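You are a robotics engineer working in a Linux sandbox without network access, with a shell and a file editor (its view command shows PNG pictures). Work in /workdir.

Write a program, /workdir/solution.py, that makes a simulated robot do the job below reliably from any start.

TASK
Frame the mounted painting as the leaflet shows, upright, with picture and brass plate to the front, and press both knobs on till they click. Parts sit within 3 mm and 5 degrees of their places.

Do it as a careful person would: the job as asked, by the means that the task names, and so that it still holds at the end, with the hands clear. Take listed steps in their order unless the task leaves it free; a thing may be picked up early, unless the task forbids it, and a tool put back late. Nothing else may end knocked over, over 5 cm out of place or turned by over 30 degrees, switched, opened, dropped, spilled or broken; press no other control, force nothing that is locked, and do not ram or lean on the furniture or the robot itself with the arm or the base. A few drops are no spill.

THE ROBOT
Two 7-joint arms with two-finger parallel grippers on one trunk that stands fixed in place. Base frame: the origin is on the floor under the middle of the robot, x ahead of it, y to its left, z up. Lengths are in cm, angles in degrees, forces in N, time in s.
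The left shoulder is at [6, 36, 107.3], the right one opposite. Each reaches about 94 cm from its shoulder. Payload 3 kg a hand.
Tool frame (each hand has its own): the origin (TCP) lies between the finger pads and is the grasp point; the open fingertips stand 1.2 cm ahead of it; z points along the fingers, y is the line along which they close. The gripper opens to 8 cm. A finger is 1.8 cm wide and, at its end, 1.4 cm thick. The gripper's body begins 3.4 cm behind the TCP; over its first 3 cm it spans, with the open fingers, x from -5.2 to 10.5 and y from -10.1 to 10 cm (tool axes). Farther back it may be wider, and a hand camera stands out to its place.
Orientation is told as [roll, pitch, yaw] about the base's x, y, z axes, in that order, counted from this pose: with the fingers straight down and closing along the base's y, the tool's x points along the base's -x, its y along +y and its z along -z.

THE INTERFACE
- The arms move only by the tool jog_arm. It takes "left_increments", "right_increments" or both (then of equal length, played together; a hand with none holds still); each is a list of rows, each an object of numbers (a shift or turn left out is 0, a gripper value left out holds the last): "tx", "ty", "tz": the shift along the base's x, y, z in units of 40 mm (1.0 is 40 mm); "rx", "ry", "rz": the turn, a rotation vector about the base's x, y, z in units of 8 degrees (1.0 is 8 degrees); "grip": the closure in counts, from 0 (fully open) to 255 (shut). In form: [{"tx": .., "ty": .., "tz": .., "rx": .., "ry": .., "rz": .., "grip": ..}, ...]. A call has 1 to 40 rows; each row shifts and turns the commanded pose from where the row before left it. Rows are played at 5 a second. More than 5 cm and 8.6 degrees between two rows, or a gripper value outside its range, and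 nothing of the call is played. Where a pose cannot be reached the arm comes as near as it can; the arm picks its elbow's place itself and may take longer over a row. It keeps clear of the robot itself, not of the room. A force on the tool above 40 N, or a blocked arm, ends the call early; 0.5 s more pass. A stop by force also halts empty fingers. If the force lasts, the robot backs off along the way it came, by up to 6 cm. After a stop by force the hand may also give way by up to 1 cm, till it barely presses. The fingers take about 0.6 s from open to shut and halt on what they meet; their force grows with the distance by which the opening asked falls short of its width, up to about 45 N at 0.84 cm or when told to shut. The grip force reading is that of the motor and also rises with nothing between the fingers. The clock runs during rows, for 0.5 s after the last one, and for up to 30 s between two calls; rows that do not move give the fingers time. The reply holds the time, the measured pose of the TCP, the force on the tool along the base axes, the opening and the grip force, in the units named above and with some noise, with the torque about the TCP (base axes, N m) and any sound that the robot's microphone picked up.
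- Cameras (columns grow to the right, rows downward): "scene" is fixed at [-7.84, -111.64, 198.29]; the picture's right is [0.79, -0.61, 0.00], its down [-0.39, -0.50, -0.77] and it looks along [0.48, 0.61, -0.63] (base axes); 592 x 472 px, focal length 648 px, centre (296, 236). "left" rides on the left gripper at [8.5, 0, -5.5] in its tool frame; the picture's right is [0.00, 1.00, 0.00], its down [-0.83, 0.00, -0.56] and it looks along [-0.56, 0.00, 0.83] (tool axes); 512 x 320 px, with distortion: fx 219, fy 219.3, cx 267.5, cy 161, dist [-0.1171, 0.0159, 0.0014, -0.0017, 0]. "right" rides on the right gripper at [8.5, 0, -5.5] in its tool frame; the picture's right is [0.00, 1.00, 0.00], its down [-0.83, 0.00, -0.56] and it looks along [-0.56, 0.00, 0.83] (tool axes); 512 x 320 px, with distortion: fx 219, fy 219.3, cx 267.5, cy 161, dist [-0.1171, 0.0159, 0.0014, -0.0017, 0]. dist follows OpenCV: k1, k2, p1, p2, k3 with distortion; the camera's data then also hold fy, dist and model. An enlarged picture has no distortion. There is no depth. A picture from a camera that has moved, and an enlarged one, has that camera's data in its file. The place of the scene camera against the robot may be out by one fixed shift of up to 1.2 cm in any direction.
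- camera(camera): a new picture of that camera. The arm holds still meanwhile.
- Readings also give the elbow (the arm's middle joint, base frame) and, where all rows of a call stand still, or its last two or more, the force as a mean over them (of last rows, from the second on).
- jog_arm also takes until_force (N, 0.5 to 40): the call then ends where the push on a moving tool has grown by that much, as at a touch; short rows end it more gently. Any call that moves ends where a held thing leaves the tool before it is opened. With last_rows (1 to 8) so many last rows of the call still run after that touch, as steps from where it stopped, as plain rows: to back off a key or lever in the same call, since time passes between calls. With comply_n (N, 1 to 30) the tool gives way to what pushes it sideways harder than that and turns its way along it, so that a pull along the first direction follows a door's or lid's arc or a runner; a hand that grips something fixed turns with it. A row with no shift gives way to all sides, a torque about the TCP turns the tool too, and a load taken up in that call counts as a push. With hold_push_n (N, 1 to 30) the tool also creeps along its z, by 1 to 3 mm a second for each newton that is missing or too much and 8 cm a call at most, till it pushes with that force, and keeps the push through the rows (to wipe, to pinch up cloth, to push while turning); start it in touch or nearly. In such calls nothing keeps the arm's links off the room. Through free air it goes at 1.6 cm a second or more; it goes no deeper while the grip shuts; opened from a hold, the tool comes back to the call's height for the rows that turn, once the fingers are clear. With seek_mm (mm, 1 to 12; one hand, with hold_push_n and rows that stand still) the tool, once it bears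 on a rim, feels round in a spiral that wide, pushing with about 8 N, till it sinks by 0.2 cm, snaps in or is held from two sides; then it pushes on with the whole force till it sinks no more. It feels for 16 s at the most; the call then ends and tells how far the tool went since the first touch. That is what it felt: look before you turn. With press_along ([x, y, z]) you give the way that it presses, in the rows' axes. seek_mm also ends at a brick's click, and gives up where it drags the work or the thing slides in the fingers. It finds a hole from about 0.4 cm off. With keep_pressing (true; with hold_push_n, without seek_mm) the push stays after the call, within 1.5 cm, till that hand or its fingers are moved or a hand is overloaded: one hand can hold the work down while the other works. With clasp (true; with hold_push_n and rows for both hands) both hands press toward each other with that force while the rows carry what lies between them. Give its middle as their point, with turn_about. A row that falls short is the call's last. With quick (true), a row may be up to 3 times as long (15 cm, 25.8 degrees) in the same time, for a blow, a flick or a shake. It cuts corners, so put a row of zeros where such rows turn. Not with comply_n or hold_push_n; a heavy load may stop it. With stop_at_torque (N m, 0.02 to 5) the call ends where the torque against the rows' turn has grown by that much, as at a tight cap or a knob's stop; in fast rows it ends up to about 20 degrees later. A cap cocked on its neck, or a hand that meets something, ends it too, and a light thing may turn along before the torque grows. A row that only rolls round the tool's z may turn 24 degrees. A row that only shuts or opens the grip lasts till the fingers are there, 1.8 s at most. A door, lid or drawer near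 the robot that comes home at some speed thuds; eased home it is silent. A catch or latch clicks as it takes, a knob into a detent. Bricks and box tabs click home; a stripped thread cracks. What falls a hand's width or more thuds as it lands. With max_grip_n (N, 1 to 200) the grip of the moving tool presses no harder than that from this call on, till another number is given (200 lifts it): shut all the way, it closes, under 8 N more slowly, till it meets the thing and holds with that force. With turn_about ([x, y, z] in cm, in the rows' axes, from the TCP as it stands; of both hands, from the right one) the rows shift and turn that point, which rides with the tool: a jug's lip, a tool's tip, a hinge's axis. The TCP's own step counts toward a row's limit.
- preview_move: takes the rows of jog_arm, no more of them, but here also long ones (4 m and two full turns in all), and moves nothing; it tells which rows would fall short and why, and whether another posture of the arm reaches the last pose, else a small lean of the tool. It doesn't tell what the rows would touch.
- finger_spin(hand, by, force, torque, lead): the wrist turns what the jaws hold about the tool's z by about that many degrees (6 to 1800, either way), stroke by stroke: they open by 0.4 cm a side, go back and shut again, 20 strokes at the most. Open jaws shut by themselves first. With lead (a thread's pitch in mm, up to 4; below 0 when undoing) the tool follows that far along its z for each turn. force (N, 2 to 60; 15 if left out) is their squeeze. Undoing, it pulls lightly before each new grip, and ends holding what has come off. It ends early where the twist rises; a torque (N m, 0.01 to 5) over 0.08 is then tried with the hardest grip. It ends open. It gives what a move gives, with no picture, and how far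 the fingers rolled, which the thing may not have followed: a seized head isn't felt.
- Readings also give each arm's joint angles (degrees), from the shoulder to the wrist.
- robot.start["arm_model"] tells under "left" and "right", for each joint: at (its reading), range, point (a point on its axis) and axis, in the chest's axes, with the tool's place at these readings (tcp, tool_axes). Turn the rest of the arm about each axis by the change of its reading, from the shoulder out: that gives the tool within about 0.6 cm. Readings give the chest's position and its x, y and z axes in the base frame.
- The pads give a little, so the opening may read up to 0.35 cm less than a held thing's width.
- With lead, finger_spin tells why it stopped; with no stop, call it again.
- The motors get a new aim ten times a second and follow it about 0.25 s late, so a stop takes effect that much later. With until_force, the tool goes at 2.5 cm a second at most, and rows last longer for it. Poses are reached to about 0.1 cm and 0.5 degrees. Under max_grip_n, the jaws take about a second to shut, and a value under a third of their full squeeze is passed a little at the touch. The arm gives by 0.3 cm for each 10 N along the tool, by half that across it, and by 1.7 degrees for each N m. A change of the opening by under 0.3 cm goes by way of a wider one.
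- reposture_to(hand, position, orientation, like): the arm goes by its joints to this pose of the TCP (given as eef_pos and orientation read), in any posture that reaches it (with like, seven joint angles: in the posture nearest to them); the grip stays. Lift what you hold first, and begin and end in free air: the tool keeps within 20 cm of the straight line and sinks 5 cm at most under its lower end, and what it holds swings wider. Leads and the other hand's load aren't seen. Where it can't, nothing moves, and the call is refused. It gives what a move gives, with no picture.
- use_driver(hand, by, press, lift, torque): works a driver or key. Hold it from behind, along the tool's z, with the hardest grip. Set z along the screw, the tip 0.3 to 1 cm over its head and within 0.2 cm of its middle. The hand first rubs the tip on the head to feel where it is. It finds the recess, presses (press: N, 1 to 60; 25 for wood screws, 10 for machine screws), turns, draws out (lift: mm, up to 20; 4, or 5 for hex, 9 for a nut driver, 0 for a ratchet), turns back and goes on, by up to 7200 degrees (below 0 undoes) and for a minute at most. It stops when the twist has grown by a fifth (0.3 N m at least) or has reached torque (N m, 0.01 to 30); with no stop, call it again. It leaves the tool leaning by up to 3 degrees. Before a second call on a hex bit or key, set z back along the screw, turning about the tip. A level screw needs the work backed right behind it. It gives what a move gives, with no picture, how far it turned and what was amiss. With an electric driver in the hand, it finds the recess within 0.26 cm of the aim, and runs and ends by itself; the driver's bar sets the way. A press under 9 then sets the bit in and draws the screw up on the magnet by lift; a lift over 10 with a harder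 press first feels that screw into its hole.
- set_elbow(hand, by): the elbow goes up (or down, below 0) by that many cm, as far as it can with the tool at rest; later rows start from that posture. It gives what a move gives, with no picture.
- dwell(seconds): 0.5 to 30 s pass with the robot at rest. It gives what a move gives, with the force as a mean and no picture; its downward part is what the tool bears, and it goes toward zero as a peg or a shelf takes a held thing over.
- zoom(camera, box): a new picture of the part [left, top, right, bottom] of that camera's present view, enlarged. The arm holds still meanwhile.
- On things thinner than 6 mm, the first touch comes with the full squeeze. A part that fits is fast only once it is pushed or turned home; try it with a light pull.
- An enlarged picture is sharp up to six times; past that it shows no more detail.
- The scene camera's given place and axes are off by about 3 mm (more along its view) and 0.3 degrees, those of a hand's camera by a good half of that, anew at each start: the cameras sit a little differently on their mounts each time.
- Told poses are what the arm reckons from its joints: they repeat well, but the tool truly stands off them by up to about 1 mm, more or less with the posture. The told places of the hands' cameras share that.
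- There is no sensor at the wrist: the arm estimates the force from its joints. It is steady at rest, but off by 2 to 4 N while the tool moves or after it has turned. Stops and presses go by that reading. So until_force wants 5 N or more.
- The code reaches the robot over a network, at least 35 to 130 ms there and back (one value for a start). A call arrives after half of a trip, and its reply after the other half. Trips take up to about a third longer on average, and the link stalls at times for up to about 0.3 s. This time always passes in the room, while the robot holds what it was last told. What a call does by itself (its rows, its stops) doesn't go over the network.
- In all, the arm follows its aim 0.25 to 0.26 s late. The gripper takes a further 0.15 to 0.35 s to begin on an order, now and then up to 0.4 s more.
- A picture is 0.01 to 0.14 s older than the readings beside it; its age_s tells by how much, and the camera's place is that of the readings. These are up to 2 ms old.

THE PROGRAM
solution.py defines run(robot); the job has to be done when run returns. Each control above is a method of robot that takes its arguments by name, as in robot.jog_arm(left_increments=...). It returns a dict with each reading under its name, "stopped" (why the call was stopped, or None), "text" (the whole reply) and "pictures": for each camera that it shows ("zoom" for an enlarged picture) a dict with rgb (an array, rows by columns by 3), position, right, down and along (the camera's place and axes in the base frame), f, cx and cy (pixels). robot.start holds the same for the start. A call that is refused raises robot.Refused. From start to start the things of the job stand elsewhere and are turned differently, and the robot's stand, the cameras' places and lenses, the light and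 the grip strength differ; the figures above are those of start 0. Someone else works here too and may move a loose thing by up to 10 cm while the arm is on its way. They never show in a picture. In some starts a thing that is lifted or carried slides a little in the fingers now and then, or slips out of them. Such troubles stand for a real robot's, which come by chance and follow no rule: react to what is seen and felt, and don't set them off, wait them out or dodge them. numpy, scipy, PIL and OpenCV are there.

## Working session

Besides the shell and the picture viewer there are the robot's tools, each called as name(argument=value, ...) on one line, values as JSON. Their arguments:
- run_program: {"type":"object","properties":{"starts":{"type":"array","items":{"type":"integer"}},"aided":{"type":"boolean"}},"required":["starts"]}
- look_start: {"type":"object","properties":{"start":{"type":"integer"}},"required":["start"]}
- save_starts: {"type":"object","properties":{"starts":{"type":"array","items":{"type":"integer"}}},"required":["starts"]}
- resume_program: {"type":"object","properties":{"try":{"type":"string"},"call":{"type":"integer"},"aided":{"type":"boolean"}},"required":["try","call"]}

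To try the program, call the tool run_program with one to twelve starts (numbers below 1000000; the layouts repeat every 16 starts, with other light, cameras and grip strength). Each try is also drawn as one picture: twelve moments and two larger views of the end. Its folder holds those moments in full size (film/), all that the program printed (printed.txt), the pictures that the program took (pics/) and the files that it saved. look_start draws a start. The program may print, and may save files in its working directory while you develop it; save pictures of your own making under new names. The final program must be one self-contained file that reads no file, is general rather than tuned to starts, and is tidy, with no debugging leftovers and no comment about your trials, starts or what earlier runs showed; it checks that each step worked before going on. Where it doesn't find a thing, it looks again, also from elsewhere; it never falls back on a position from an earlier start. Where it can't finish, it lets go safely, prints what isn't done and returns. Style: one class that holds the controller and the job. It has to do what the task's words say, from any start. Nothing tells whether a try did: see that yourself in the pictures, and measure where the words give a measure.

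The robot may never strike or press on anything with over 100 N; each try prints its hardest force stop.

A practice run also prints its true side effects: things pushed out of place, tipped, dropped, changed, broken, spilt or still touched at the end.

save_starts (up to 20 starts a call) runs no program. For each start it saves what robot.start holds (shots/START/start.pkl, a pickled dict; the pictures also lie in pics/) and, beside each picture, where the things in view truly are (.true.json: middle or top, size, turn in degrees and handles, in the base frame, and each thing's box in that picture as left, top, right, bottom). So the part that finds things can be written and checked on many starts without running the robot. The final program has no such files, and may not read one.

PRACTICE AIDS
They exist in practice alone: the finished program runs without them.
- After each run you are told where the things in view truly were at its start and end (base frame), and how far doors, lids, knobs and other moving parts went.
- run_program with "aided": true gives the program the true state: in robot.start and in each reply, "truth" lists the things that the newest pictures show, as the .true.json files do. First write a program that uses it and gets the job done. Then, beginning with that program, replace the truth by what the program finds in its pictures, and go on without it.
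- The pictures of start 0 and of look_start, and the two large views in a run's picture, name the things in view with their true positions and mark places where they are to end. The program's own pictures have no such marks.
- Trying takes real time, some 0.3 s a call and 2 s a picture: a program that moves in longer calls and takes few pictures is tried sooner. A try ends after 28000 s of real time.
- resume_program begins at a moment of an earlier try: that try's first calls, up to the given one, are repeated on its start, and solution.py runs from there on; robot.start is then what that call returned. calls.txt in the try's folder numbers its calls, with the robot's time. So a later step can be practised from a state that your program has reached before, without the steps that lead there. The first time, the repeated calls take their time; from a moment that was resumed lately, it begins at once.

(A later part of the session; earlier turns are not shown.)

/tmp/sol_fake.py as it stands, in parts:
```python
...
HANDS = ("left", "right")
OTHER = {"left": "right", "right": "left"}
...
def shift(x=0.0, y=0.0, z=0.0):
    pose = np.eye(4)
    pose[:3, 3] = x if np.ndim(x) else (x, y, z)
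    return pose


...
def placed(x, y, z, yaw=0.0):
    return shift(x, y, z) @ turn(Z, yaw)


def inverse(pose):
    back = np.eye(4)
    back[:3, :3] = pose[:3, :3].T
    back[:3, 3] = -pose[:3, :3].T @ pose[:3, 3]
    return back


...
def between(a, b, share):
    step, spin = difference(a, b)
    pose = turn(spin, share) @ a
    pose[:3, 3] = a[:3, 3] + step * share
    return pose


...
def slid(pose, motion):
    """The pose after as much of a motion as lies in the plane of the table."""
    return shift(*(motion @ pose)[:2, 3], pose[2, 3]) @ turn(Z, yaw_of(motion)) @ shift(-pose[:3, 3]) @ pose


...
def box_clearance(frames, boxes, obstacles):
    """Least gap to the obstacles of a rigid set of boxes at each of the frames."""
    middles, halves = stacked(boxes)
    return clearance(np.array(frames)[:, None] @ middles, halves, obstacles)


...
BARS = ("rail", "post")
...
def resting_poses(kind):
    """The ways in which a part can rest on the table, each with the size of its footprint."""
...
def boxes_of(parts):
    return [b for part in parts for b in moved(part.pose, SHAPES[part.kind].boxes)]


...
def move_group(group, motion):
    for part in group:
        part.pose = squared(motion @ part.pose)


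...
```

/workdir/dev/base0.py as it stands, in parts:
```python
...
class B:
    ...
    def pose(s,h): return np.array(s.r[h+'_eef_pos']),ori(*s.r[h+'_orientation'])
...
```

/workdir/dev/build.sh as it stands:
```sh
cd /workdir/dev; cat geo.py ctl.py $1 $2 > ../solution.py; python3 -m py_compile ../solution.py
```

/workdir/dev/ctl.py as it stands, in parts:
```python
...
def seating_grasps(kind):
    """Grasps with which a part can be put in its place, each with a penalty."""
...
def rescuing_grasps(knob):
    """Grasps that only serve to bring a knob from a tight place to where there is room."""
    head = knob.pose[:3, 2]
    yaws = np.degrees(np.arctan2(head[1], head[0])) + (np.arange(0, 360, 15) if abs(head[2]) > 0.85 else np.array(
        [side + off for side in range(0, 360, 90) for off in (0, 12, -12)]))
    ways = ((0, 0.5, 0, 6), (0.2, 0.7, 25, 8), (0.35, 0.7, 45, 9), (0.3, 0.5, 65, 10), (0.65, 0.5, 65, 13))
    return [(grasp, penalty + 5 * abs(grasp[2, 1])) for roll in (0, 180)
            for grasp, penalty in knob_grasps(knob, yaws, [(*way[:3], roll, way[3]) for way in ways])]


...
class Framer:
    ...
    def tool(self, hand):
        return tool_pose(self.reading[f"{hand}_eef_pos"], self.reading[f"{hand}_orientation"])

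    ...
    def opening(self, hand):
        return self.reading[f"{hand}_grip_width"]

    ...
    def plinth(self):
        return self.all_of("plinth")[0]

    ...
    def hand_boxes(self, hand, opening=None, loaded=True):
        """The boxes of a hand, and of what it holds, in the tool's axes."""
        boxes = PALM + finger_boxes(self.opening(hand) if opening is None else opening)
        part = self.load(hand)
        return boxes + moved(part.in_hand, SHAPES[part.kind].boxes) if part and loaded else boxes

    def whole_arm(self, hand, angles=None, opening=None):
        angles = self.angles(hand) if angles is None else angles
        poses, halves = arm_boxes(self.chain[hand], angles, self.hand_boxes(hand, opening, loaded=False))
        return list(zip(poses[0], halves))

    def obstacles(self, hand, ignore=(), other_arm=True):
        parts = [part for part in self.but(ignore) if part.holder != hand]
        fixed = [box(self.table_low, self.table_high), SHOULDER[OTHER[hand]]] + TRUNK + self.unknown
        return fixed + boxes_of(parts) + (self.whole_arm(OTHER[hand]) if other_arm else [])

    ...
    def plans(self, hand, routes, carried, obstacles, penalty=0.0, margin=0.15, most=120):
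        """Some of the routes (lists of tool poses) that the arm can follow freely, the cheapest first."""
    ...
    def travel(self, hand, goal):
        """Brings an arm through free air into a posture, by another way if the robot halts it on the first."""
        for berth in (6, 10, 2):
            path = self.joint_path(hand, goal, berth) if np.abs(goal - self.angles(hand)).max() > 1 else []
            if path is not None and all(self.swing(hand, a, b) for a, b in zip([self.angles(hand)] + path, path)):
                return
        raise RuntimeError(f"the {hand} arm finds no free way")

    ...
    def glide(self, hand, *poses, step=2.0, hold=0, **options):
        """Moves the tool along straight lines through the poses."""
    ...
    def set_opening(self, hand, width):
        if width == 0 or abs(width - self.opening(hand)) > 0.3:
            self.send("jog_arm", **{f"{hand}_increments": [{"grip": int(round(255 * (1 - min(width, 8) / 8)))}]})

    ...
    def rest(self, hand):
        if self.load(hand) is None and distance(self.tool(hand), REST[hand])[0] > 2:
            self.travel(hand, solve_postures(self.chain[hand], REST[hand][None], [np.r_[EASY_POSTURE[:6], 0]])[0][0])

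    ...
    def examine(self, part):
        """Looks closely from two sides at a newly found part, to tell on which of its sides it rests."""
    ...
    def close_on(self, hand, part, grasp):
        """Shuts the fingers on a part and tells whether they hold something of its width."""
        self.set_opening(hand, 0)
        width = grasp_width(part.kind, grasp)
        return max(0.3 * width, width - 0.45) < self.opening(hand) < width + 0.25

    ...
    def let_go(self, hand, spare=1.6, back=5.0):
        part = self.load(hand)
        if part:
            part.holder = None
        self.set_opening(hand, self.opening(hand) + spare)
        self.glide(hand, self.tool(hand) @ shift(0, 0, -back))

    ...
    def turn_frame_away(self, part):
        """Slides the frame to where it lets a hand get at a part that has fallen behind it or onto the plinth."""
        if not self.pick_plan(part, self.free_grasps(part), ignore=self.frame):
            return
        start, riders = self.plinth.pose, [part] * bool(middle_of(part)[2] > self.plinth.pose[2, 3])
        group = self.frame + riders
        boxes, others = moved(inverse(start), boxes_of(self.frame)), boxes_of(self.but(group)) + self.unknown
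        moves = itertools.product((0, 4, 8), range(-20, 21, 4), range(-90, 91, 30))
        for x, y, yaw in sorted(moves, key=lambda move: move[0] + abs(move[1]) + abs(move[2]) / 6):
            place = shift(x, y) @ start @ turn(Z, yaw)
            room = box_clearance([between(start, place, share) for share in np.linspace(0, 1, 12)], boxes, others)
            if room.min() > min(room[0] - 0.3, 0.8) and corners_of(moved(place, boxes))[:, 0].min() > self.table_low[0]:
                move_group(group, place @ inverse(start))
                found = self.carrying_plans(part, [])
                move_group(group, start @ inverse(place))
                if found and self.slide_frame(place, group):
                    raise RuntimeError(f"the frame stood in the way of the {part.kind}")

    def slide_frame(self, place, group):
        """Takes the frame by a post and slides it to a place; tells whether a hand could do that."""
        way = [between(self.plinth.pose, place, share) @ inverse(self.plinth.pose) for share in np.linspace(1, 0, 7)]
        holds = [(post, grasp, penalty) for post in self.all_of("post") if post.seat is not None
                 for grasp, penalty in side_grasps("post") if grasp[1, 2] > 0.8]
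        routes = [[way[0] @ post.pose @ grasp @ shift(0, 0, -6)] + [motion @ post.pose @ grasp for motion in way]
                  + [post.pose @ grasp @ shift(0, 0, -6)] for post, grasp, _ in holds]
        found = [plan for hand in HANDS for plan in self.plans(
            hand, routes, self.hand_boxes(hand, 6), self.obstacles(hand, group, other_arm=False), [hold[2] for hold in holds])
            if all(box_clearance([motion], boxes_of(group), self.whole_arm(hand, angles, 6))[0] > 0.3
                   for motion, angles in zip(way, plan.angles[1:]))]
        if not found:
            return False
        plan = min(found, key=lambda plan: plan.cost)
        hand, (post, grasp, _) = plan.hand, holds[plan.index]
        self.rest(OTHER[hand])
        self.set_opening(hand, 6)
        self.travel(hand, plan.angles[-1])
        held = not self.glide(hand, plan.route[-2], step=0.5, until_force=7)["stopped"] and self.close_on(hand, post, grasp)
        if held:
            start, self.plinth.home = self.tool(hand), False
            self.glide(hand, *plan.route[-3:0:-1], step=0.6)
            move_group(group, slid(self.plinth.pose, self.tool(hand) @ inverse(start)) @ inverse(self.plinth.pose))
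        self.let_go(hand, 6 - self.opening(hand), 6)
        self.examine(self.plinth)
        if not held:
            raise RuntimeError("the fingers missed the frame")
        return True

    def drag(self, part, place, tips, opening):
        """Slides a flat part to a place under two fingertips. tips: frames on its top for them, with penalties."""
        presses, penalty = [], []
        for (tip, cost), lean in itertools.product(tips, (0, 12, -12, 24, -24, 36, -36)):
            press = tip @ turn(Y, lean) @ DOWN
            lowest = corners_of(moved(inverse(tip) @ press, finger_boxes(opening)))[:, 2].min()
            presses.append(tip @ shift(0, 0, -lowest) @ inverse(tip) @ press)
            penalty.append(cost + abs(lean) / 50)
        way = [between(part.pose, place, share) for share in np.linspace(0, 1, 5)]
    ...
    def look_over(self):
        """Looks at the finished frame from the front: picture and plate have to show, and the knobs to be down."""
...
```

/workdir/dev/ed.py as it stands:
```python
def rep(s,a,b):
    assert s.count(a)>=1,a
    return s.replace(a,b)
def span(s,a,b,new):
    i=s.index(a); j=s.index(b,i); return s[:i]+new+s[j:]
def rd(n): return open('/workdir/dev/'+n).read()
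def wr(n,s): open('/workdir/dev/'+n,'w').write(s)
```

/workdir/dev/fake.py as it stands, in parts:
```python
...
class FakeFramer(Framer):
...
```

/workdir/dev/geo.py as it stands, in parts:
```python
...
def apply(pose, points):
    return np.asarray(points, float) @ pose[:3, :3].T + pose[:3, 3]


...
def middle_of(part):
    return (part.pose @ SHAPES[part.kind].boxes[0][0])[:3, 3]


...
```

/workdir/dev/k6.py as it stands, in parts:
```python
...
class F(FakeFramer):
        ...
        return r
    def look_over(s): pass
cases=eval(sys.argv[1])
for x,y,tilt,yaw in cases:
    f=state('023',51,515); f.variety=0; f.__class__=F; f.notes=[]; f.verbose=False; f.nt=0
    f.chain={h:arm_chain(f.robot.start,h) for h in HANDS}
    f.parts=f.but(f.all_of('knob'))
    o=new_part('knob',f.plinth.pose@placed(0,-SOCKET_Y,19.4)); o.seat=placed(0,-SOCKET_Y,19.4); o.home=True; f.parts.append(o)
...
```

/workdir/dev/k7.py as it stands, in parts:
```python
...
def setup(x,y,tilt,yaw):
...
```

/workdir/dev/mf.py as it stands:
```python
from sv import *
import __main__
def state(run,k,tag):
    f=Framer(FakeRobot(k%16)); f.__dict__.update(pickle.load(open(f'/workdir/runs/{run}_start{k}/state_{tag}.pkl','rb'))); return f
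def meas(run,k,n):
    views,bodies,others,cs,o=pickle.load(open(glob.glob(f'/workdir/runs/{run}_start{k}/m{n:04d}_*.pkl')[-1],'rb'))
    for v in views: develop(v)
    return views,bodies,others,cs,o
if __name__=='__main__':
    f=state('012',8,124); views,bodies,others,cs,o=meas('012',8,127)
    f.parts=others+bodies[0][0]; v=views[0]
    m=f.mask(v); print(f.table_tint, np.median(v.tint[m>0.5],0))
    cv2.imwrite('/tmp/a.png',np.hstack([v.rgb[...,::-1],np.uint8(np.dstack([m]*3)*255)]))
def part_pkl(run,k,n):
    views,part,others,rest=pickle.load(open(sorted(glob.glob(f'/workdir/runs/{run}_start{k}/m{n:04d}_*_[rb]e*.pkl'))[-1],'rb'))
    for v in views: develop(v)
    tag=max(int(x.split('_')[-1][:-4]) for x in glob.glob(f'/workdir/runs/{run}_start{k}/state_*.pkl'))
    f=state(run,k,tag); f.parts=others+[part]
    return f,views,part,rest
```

```bash
cd /workdir/dev; export OMP_NUM_THREADS=1 OPENBLAS_NUM_THREADS=1; cat > p1.py <<'E'
from ed import *
s=rd('ctl.py')
s=rep(s,"moves = itertools.product((0, 4, 8), range(-20, 21, 4), range(-90, 91, 30))","moves = itertools.product((1, 5), range(-20, 21, 5), (0, 90, -90))")
a=s.index('    def slide_frame'); b=s.index('    def drag')
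s=s[:a]+'''    def slide_frame(self, place, group):
        """Takes the frame from above and slides it to a place; tells whether a hand could do that."""
        way = [between(self.plinth.pose, place, share) @ inverse(self.plinth.pose) for share in np.linspace(1, 0, 7)]
        holds = [(bar, grasp, penalty) for bar in self.frame if bar.kind in BARS for grasp, penalty in seating_grasps(bar.kind)]
        routes = [[way[0] @ bar.pose @ grasp @ shift(0, 0, -5)] + [motion @ bar.pose @ grasp for motion in way]
                  + [bar.pose @ grasp @ shift(0, 0, -5)] for bar, grasp, _ in holds]
        found = [plan for hand in HANDS for plan in self.plans(
            hand, routes, self.hand_boxes(hand, 6), self.obstacles(hand, group, other_arm=False), [hold[2] for hold in holds])
            if all(box_clearance([motion], boxes_of(group), self.whole_arm(hand, angles, 6))[0] > 0.3
                   for motion, angles in zip(way, plan.angles[1:]))]
        if not found:
            return False
        plan = min(found, key=lambda plan: plan.cost)
        hand, (bar, grasp, _) = plan.hand, holds[plan.index]
        self.rest(OTHER[hand])
        self.set_opening(hand, 6)
        self.travel(hand, plan.angles[-1])
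        held = not self.glide(hand, plan.route[-2], step=0.5, until_force=7)["stopped"] and self.close_on(hand, bar, grasp)
        if held:
            start, self.plinth.home = self.tool(hand), False
            self.glide(hand, *plan.route[-3:0:-1], step=0.6)
            move_group(group, slid(self.plinth.pose, self.tool(hand) @ inverse(start)) @ inverse(self.plinth.pose))
        self.let_go(hand, 6 - self.opening(hand))
        self.examine(self.plinth)
        if not held:
            raise RuntimeError("the fingers missed the frame")
        return True

'''+s[b:]
wr('ctl.py',s)
E
python3 p1.py; timeout 560 python3 k6.py "[(3,6,0,0),(3,0,0,0),(5.2,0,1,0),(12,0,0,0)]" > /tmp/o1 & sleep 3; timeout 560 python3 k6.py "[(9,1,3,0),(6,3,0,0),(-5.2,2,1,0),(2.3,0,0,0),(-2.2,0,1,90)]" > /tmp/o2; wait; cat /tmp/o1 /tmp/o2
```

```text
(3, 6, 0, 0) OK 34 frame->[66. -6.] 89; !the frame stood in the way of the knob; park knob [66. 16.]; frame->[64. -6.] -0; park knob [70. 22.]
(3, 0, 0, 0) OK 37 frame->[66. -6.] 89; !the frame stood in the way of the knob; park knob [66. 16.]; frame->[64. -6.] -0; park knob [70. 22.]
(5.2, 0, 1, 0) OK 17 frame->[ 66. -16.] 89; !the frame stood in the way of the knob; park knob [70. 22.]; frame->[64. -6.] -0; park knob [68. 24.]
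(12, 0, 0, 0) OK 29 frame->[66. -1.] -1; !the frame stood in the way of the knob; park knob [ 76. -16.]; frame->[64. -6.] -0; park knob [ 76. -28.]
(9, 1, 3, 0) FAIL 77 frame->[66. -1.] -1; !the frame stood in the way of the knob; park knob [ 72. -34.]; frame->[64. -6.] -0; park knob [ 70. -32.]; park knob [ 70. -32.]; park knob [ 70. -32.]; park knob [ 70. -32.]; !no hand can bring the knob to its place; park knob [ 70. -32.]; park knob [ 70. -32.]; park knob [ 70. -32.]; park knob [ 70. -32.]; !no hand can bring the knob to its place; park knob [ 72. -28.]; park knob [ 66. -30.]; park knob [ 76. -28.]; park knob [ 72. -30.]; !no hand can bring the knob to its place; park knob [ 72. -30.]; park knob [ 66. -30.]; park knob [ 70. -32.]; park knob [ 66. -30.]; !no hand can bring the knob to its place; park knob [ 70. -30.]; park knob [ 74. -30.]; park knob [ 72. -30.]; park knob [ 74. -30.]; !no hand can bring the knob to its place
(6, 3, 0, 0) OK 21 frame->[ 66. -11.] 89; !the frame stood in the way of the knob; park knob [66. 14.]; frame->[64. -6.] 0
(-5.2, 2, 1, 0) OK 17 frame->[66. -6.] -1; !the frame stood in the way of the knob; park knob [64. 22.]; park knob [66. 26.]
(2.3, 0, 0, 0) OK 35 frame->[66. -6.] 89; !the frame stood in the way of the knob; park knob [66. 16.]; frame->[64. -6.] -0; park knob [70. 22.]
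(-2.2, 0, 1, 90) FAIL 175 !no hand can get at the knob; !no hand can get at the knob; !no hand can get at the knob; !no hand can get at the knob; !no hand can get at the knob; !no hand can get at the knob
```

```bash
cd /workdir/dev; export OMP_NUM_THREADS=1 OPENBLAS_NUM_THREADS=1; sed -n 330,400p geo.py; cat > k8.py <<'E'
from k7 import *
for case in [(2.8,3,1,0),(-2.2,0,1,90),(3,0,0,0)]:
    f,k=setup(*case)
    P=inverse(f.plinth.pose)
    print(case,apply(P,middle_of(k)),(P@k.pose)[:3,2])
    gs=rescuing_grasps(k)
    T=np.array([k.pose@g for g,_ in gs])
    for name,ob in (('all',f.obstacles('left',[],False)),('knob',boxes_of([k])),('frame',boxes_of(f.frame))):
        r=box_clearance(T,f.hand_boxes('left',4.2),ob); i=np.argsort(-r)[:3]; print(name,r[i],[(P@T[j])[:3,2] for j in i])
E
python3 k8.py
```

```text
    shapes = {
        "open pads": shape([box((-0.1, -4, -0.1), (0.1, 4, 0.1))],
                           [np.r_[a, b, X, X, 1] for side in (1, -1) for a, b in pad * [1, side, 1]]),
        "plinth": shape([plinth], box_edges(*plinth) + sockets),
        "post": shape([post, tenon, box((-0.3, -0.3, POST_HEIGHT), (0.3, 0.3, tip))],
                      unbroken + [e for e in box_edges(*tenon) if min(e[2], e[5]) < -1] + dowel),
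        "rail": shape([rail], box_edges(*rail) + holes),
        "knob": shape([box((-1.0, -1.0, 0), (1.0, 1.0, KNOB_HEIGHT))], turned_edges(knob, (1, 4))),
        "block": shape([block], box_edges(*block)),
        "leaflet": shape(leaflet, box_edges(*leaflet[0], sharp=False)),
    }
    for name in GROOVE_X:
        half = 0.12 if name == "board" else 0.1
        sheet = box((-half, -SHEET_WIDTH / 2, 0), (half, SHEET_WIDTH / 2, SHEET_HEIGHT))
        window = [e for side in (1, -1) for e in rim_edges(np.array(
            [(side * half, y, z) for y, z in ((-4.42, 2.2), (4.42, 2.2), (4.42, 15.6), (-4.42, 15.6))]), side * X)]
        shapes[name] = shape([sheet], box_edges(*sheet, sharp=False) + (window if name == "mount" else []))
    return shapes


SHAPES = make_shapes()


def resting_poses(kind):
    """The ways in which a part can rest on the table, each with the size of its footprint."""
    if kind == "leaflet":
        return [(shift(-4), np.array([8, 42.0]))]
    middle, half = SHAPES[kind].boxes[0]
    if kind == "knob":
        return [(shift(0, 0, height) @ turn(Y, tilt) @ inverse(middle), np.array([1.5, 1.5]))
                for tilt, height in ((0, 1.1), (85, 1.0), (136, 1.19), (165, 1.17))]
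    turns = [np.eye(4)] + [turn(Y, 90)] * (kind == "rail")
    if kind == "post":
        turns = [turn(Y, end) @ turn(Z, face) for end in (90, -90) for face in (0, 90)]
    sizes = [2 * np.abs(spin[:3, :3]) @ half for spin in turns]
    return [(shift(0, 0, size[2] / 2) @ spin @ inverse(middle), size[:2]) for spin, size in zip(turns, sizes)]


def new_part(kind, pose):
    return SimpleNamespace(kind=kind, pose=pose, block=None, examined=False, seat=None, home=False,
                           holder=None, in_hand=None, width=None, origin=None)


def boxes_of(parts):
    return [b for part in parts for b in moved(part.pose, SHAPES[part.kind].boxes)]


def corners_of(boxes):
    signs = np.array(list(itertools.product((-1, 1), repeat=3)))
    return np.concatenate([apply(middle, signs * half) for middle, half in boxes])


def middle_of(part):
    return (part.pose @ SHAPES[part.kind].boxes[0][0])[:3, 3]


def length_of(bar):
    """The direction in which a post or the rail is long."""
    return bar.pose[:3, 2 if bar.kind == "post" else 1]


def is_propped(part):
    return part.kind in BARS and distance(part.pose, levelled(part.pose))[1] > 3


# ---------------------------------------------------------------- seeing

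CELL = 0.25


def project(view, points):
(2.8, 3, 1, 0) [2.8  3.   1.02] [1.   0.02 0.09]
all [ 0.14  0.14 -0.06] [array([-0.91, -0.02, -0.42]), array([-0.89,  0.17, -0.42]), array([-0.91, -0.02, -0.42])]
knob [1.1 1.1 1.1] [array([-0., -0., -1.]), array([-0.42, -0.01, -0.91]), array([-0.71, -0.02, -0.71])]
frame [0.14 0.14 0.14] [array([-0.91, -0.02, -0.42]), array([-0.91, -0.02, -0.42]), array([-0.89,  0.17, -0.42])]
(-2.2, 0, 1, 90) [-2.2   0.    1.03] [-0.02  1.    0.08]
all [ 0.16 -0.13 -0.15] [array([ 0.91,  0.02, -0.42]), array([ 0.71,  0.01, -0.71]), array([ 0.91,  0.02, -0.42])]
knob [1.1 1.1 1.1] [array([-0., -0., -1.]), array([ 0.01, -0.42, -0.91]), array([ 0.01, -0.71, -0.71])]
frame [ 0.16  0.16 -0.13] [array([ 0.91,  0.02, -0.42]), array([ 0.91,  0.02, -0.42]), array([ 0.71,  0.01, -0.71])]
(3, 0, 0, 0) [3.   0.   1.12] [0. 0. 1.]
all [0.25 0.25 0.23] [array([-0.91, -0.02, -0.42]), array([-0.91, -0.02, -0.42]), array([-0.88,  0.22, -0.42])]
knob [1.1 1.1 1.1] [array([ 0.02, -0.91, -0.42]), array([ 0.02, -0.91, -0.42]), array([-0.02,  0.91, -0.42])]
frame [0.3  0.25 0.25] [array([-0.71, -0.02, -0.71]), array([-0.91, -0.02, -0.42]), array([-0.91, -0.02, -0.42])]
```

```bash
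cd /workdir/dev; export OMP_NUM_THREADS=1 OPENBLAS_NUM_THREADS=1; cat > p1.py <<'E'
from ed import *
s=rd('ctl.py')
s=rep(s,"(0.3, 0.5, 65, 10), (0.65, 0.5, 65, 13))","(0.3, 0.6, 65, 10), (0.55, 0.7, 45, 12), (0.65, 0.6, 65, 13))")
wr('ctl.py',s)
s=rd('k6.py')
s=rep(s,"    def look_over(s): pass","""    def look_over(s): pass
    def park(s,p,*k):
        FakeFramer.park(s,p,*k)
        if p.kind=='knob':
            h=p.pose[:3,2]; t=np.degrees(np.arccos(h[2])); i=0 if t<40 else 1 if t<115 else 2 if t<150 else 3
            p.pose=placed(*middle_of(p)[:2],75,np.degrees(np.arctan2(h[1],h[0])))@resting_poses('knob')[i][0]; s.notes.append(f'tilt {t:.0f}')""")
wr('k6.py',s)
E
python3 p1.py; timeout 560 python3 k6.py "[(9,1,3,0),(9,1,2,40),(2.8,3,1,0),(-2.2,0,1,90)]" > /tmp/o1 & sleep 3; timeout 560 python3 k6.py "[(2.8,7,1,90),(-5.2,2,2,0),(5.3,-6,3,0),(0,12,1,30),(-2.4,-3,2,200)]" > /tmp/o2; wait; cat /tmp/o1 /tmp/o2
```

```text
(9, 1, 3, 0) OK 27 frame->[66. -1.] -1; !the frame stood in the way of the knob; park knob [ 72. -34.]; tilt 100; frame->[64. -6.] -0; park knob [ 72. -34.]; tilt 85; park knob [ 72. -56.]; tilt 13
(9, 1, 2, 40) OK 22 frame->[66. -1.] -1; !the frame stood in the way of the knob; park knob [ 80. -32.]; tilt 119; frame->[64. -6.] -0; park knob [ 72. -32.]; tilt 112; park knob [ 84. -34.]; tilt 13
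(2.8, 3, 1, 0) OK 19 frame->[66. -6.] 89; !the frame stood in the way of the knob; park knob [68. 24.]; tilt 13; frame->[64. -6.] -0
(-2.2, 0, 1, 90) FAIL 196 !no hand can get at the knob; !no hand can get at the knob; !no hand can get at the knob; !no hand can get at the knob; !no hand can get at the knob; !no hand can get at the knob
(2.8, 7, 1, 90) OK 25 frame->[66. -6.] 89; !the frame stood in the way of the knob; park knob [66. 18.]; tilt 90; frame->[64. -6.] -0; park knob [66. 24.]; tilt 13
(-5.2, 2, 2, 0) OK 13 park knob [ 70. -32.]; tilt 152; park knob [ 66. -56.]; tilt 120; park knob [ 66. -56.]; tilt 88; park knob [ 68. -58.]; tilt 13; !no hand can bring the knob to its place
(5.3, -6, 3, 0) OK 20 frame->[66. -6.] -91; !the frame stood in the way of the knob; park knob [ 74. -46.]; tilt 108; frame->[64. -6.] -0; park knob [ 74. -56.]; tilt 13
(0, 12, 1, 30) OK 22 frame->[70. -6.] -1; !the frame stood in the way of the knob; park knob [ 66. -58.]; tilt 90; frame->[64. -6.] -0; park knob [ 68. -58.]; tilt 13
(-2.4, -3, 2, 200) FAIL 195 !no hand can get at the knob; !no hand can get at the knob; !no hand can get at the knob; !no hand can get at the knob; !no hand can get at the knob; !no hand can get at the knob
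```

```bash
cd /workdir/dev; export OMP_NUM_THREADS=1 OPENBLAS_NUM_THREADS=1; sed -i 's/(0.55, 0.7, 45, 12)/(0.65, 0.65, 45, 12)/' ctl.py; timeout 200 python3 k6.py "[(-2.2,0,1,90)]" > /tmp/o1 & sleep 3; timeout 200 python3 k6.py "[(-2.4,-3,2,200)]" > /tmp/o2; wait; cat /tmp/o1 /tmp/o2; cp geo.py geo_v8.py; cp ctl.py ctl_v8.py; sh build.sh dbg.py; df -h /workdir | tail -1; du -sh /workdir/runs
```

```text
(-2.2, 0, 1, 90) OK 34 frame->[66. 14.] -1; !the frame stood in the way of the knob; park knob [72. 34.]; tilt 90; frame->[64. -6.] -0; park knob [76. 32.]; tilt 13
/dev/vda        252G   11G   71G  13% /
8.8G	/workdir/runs
```

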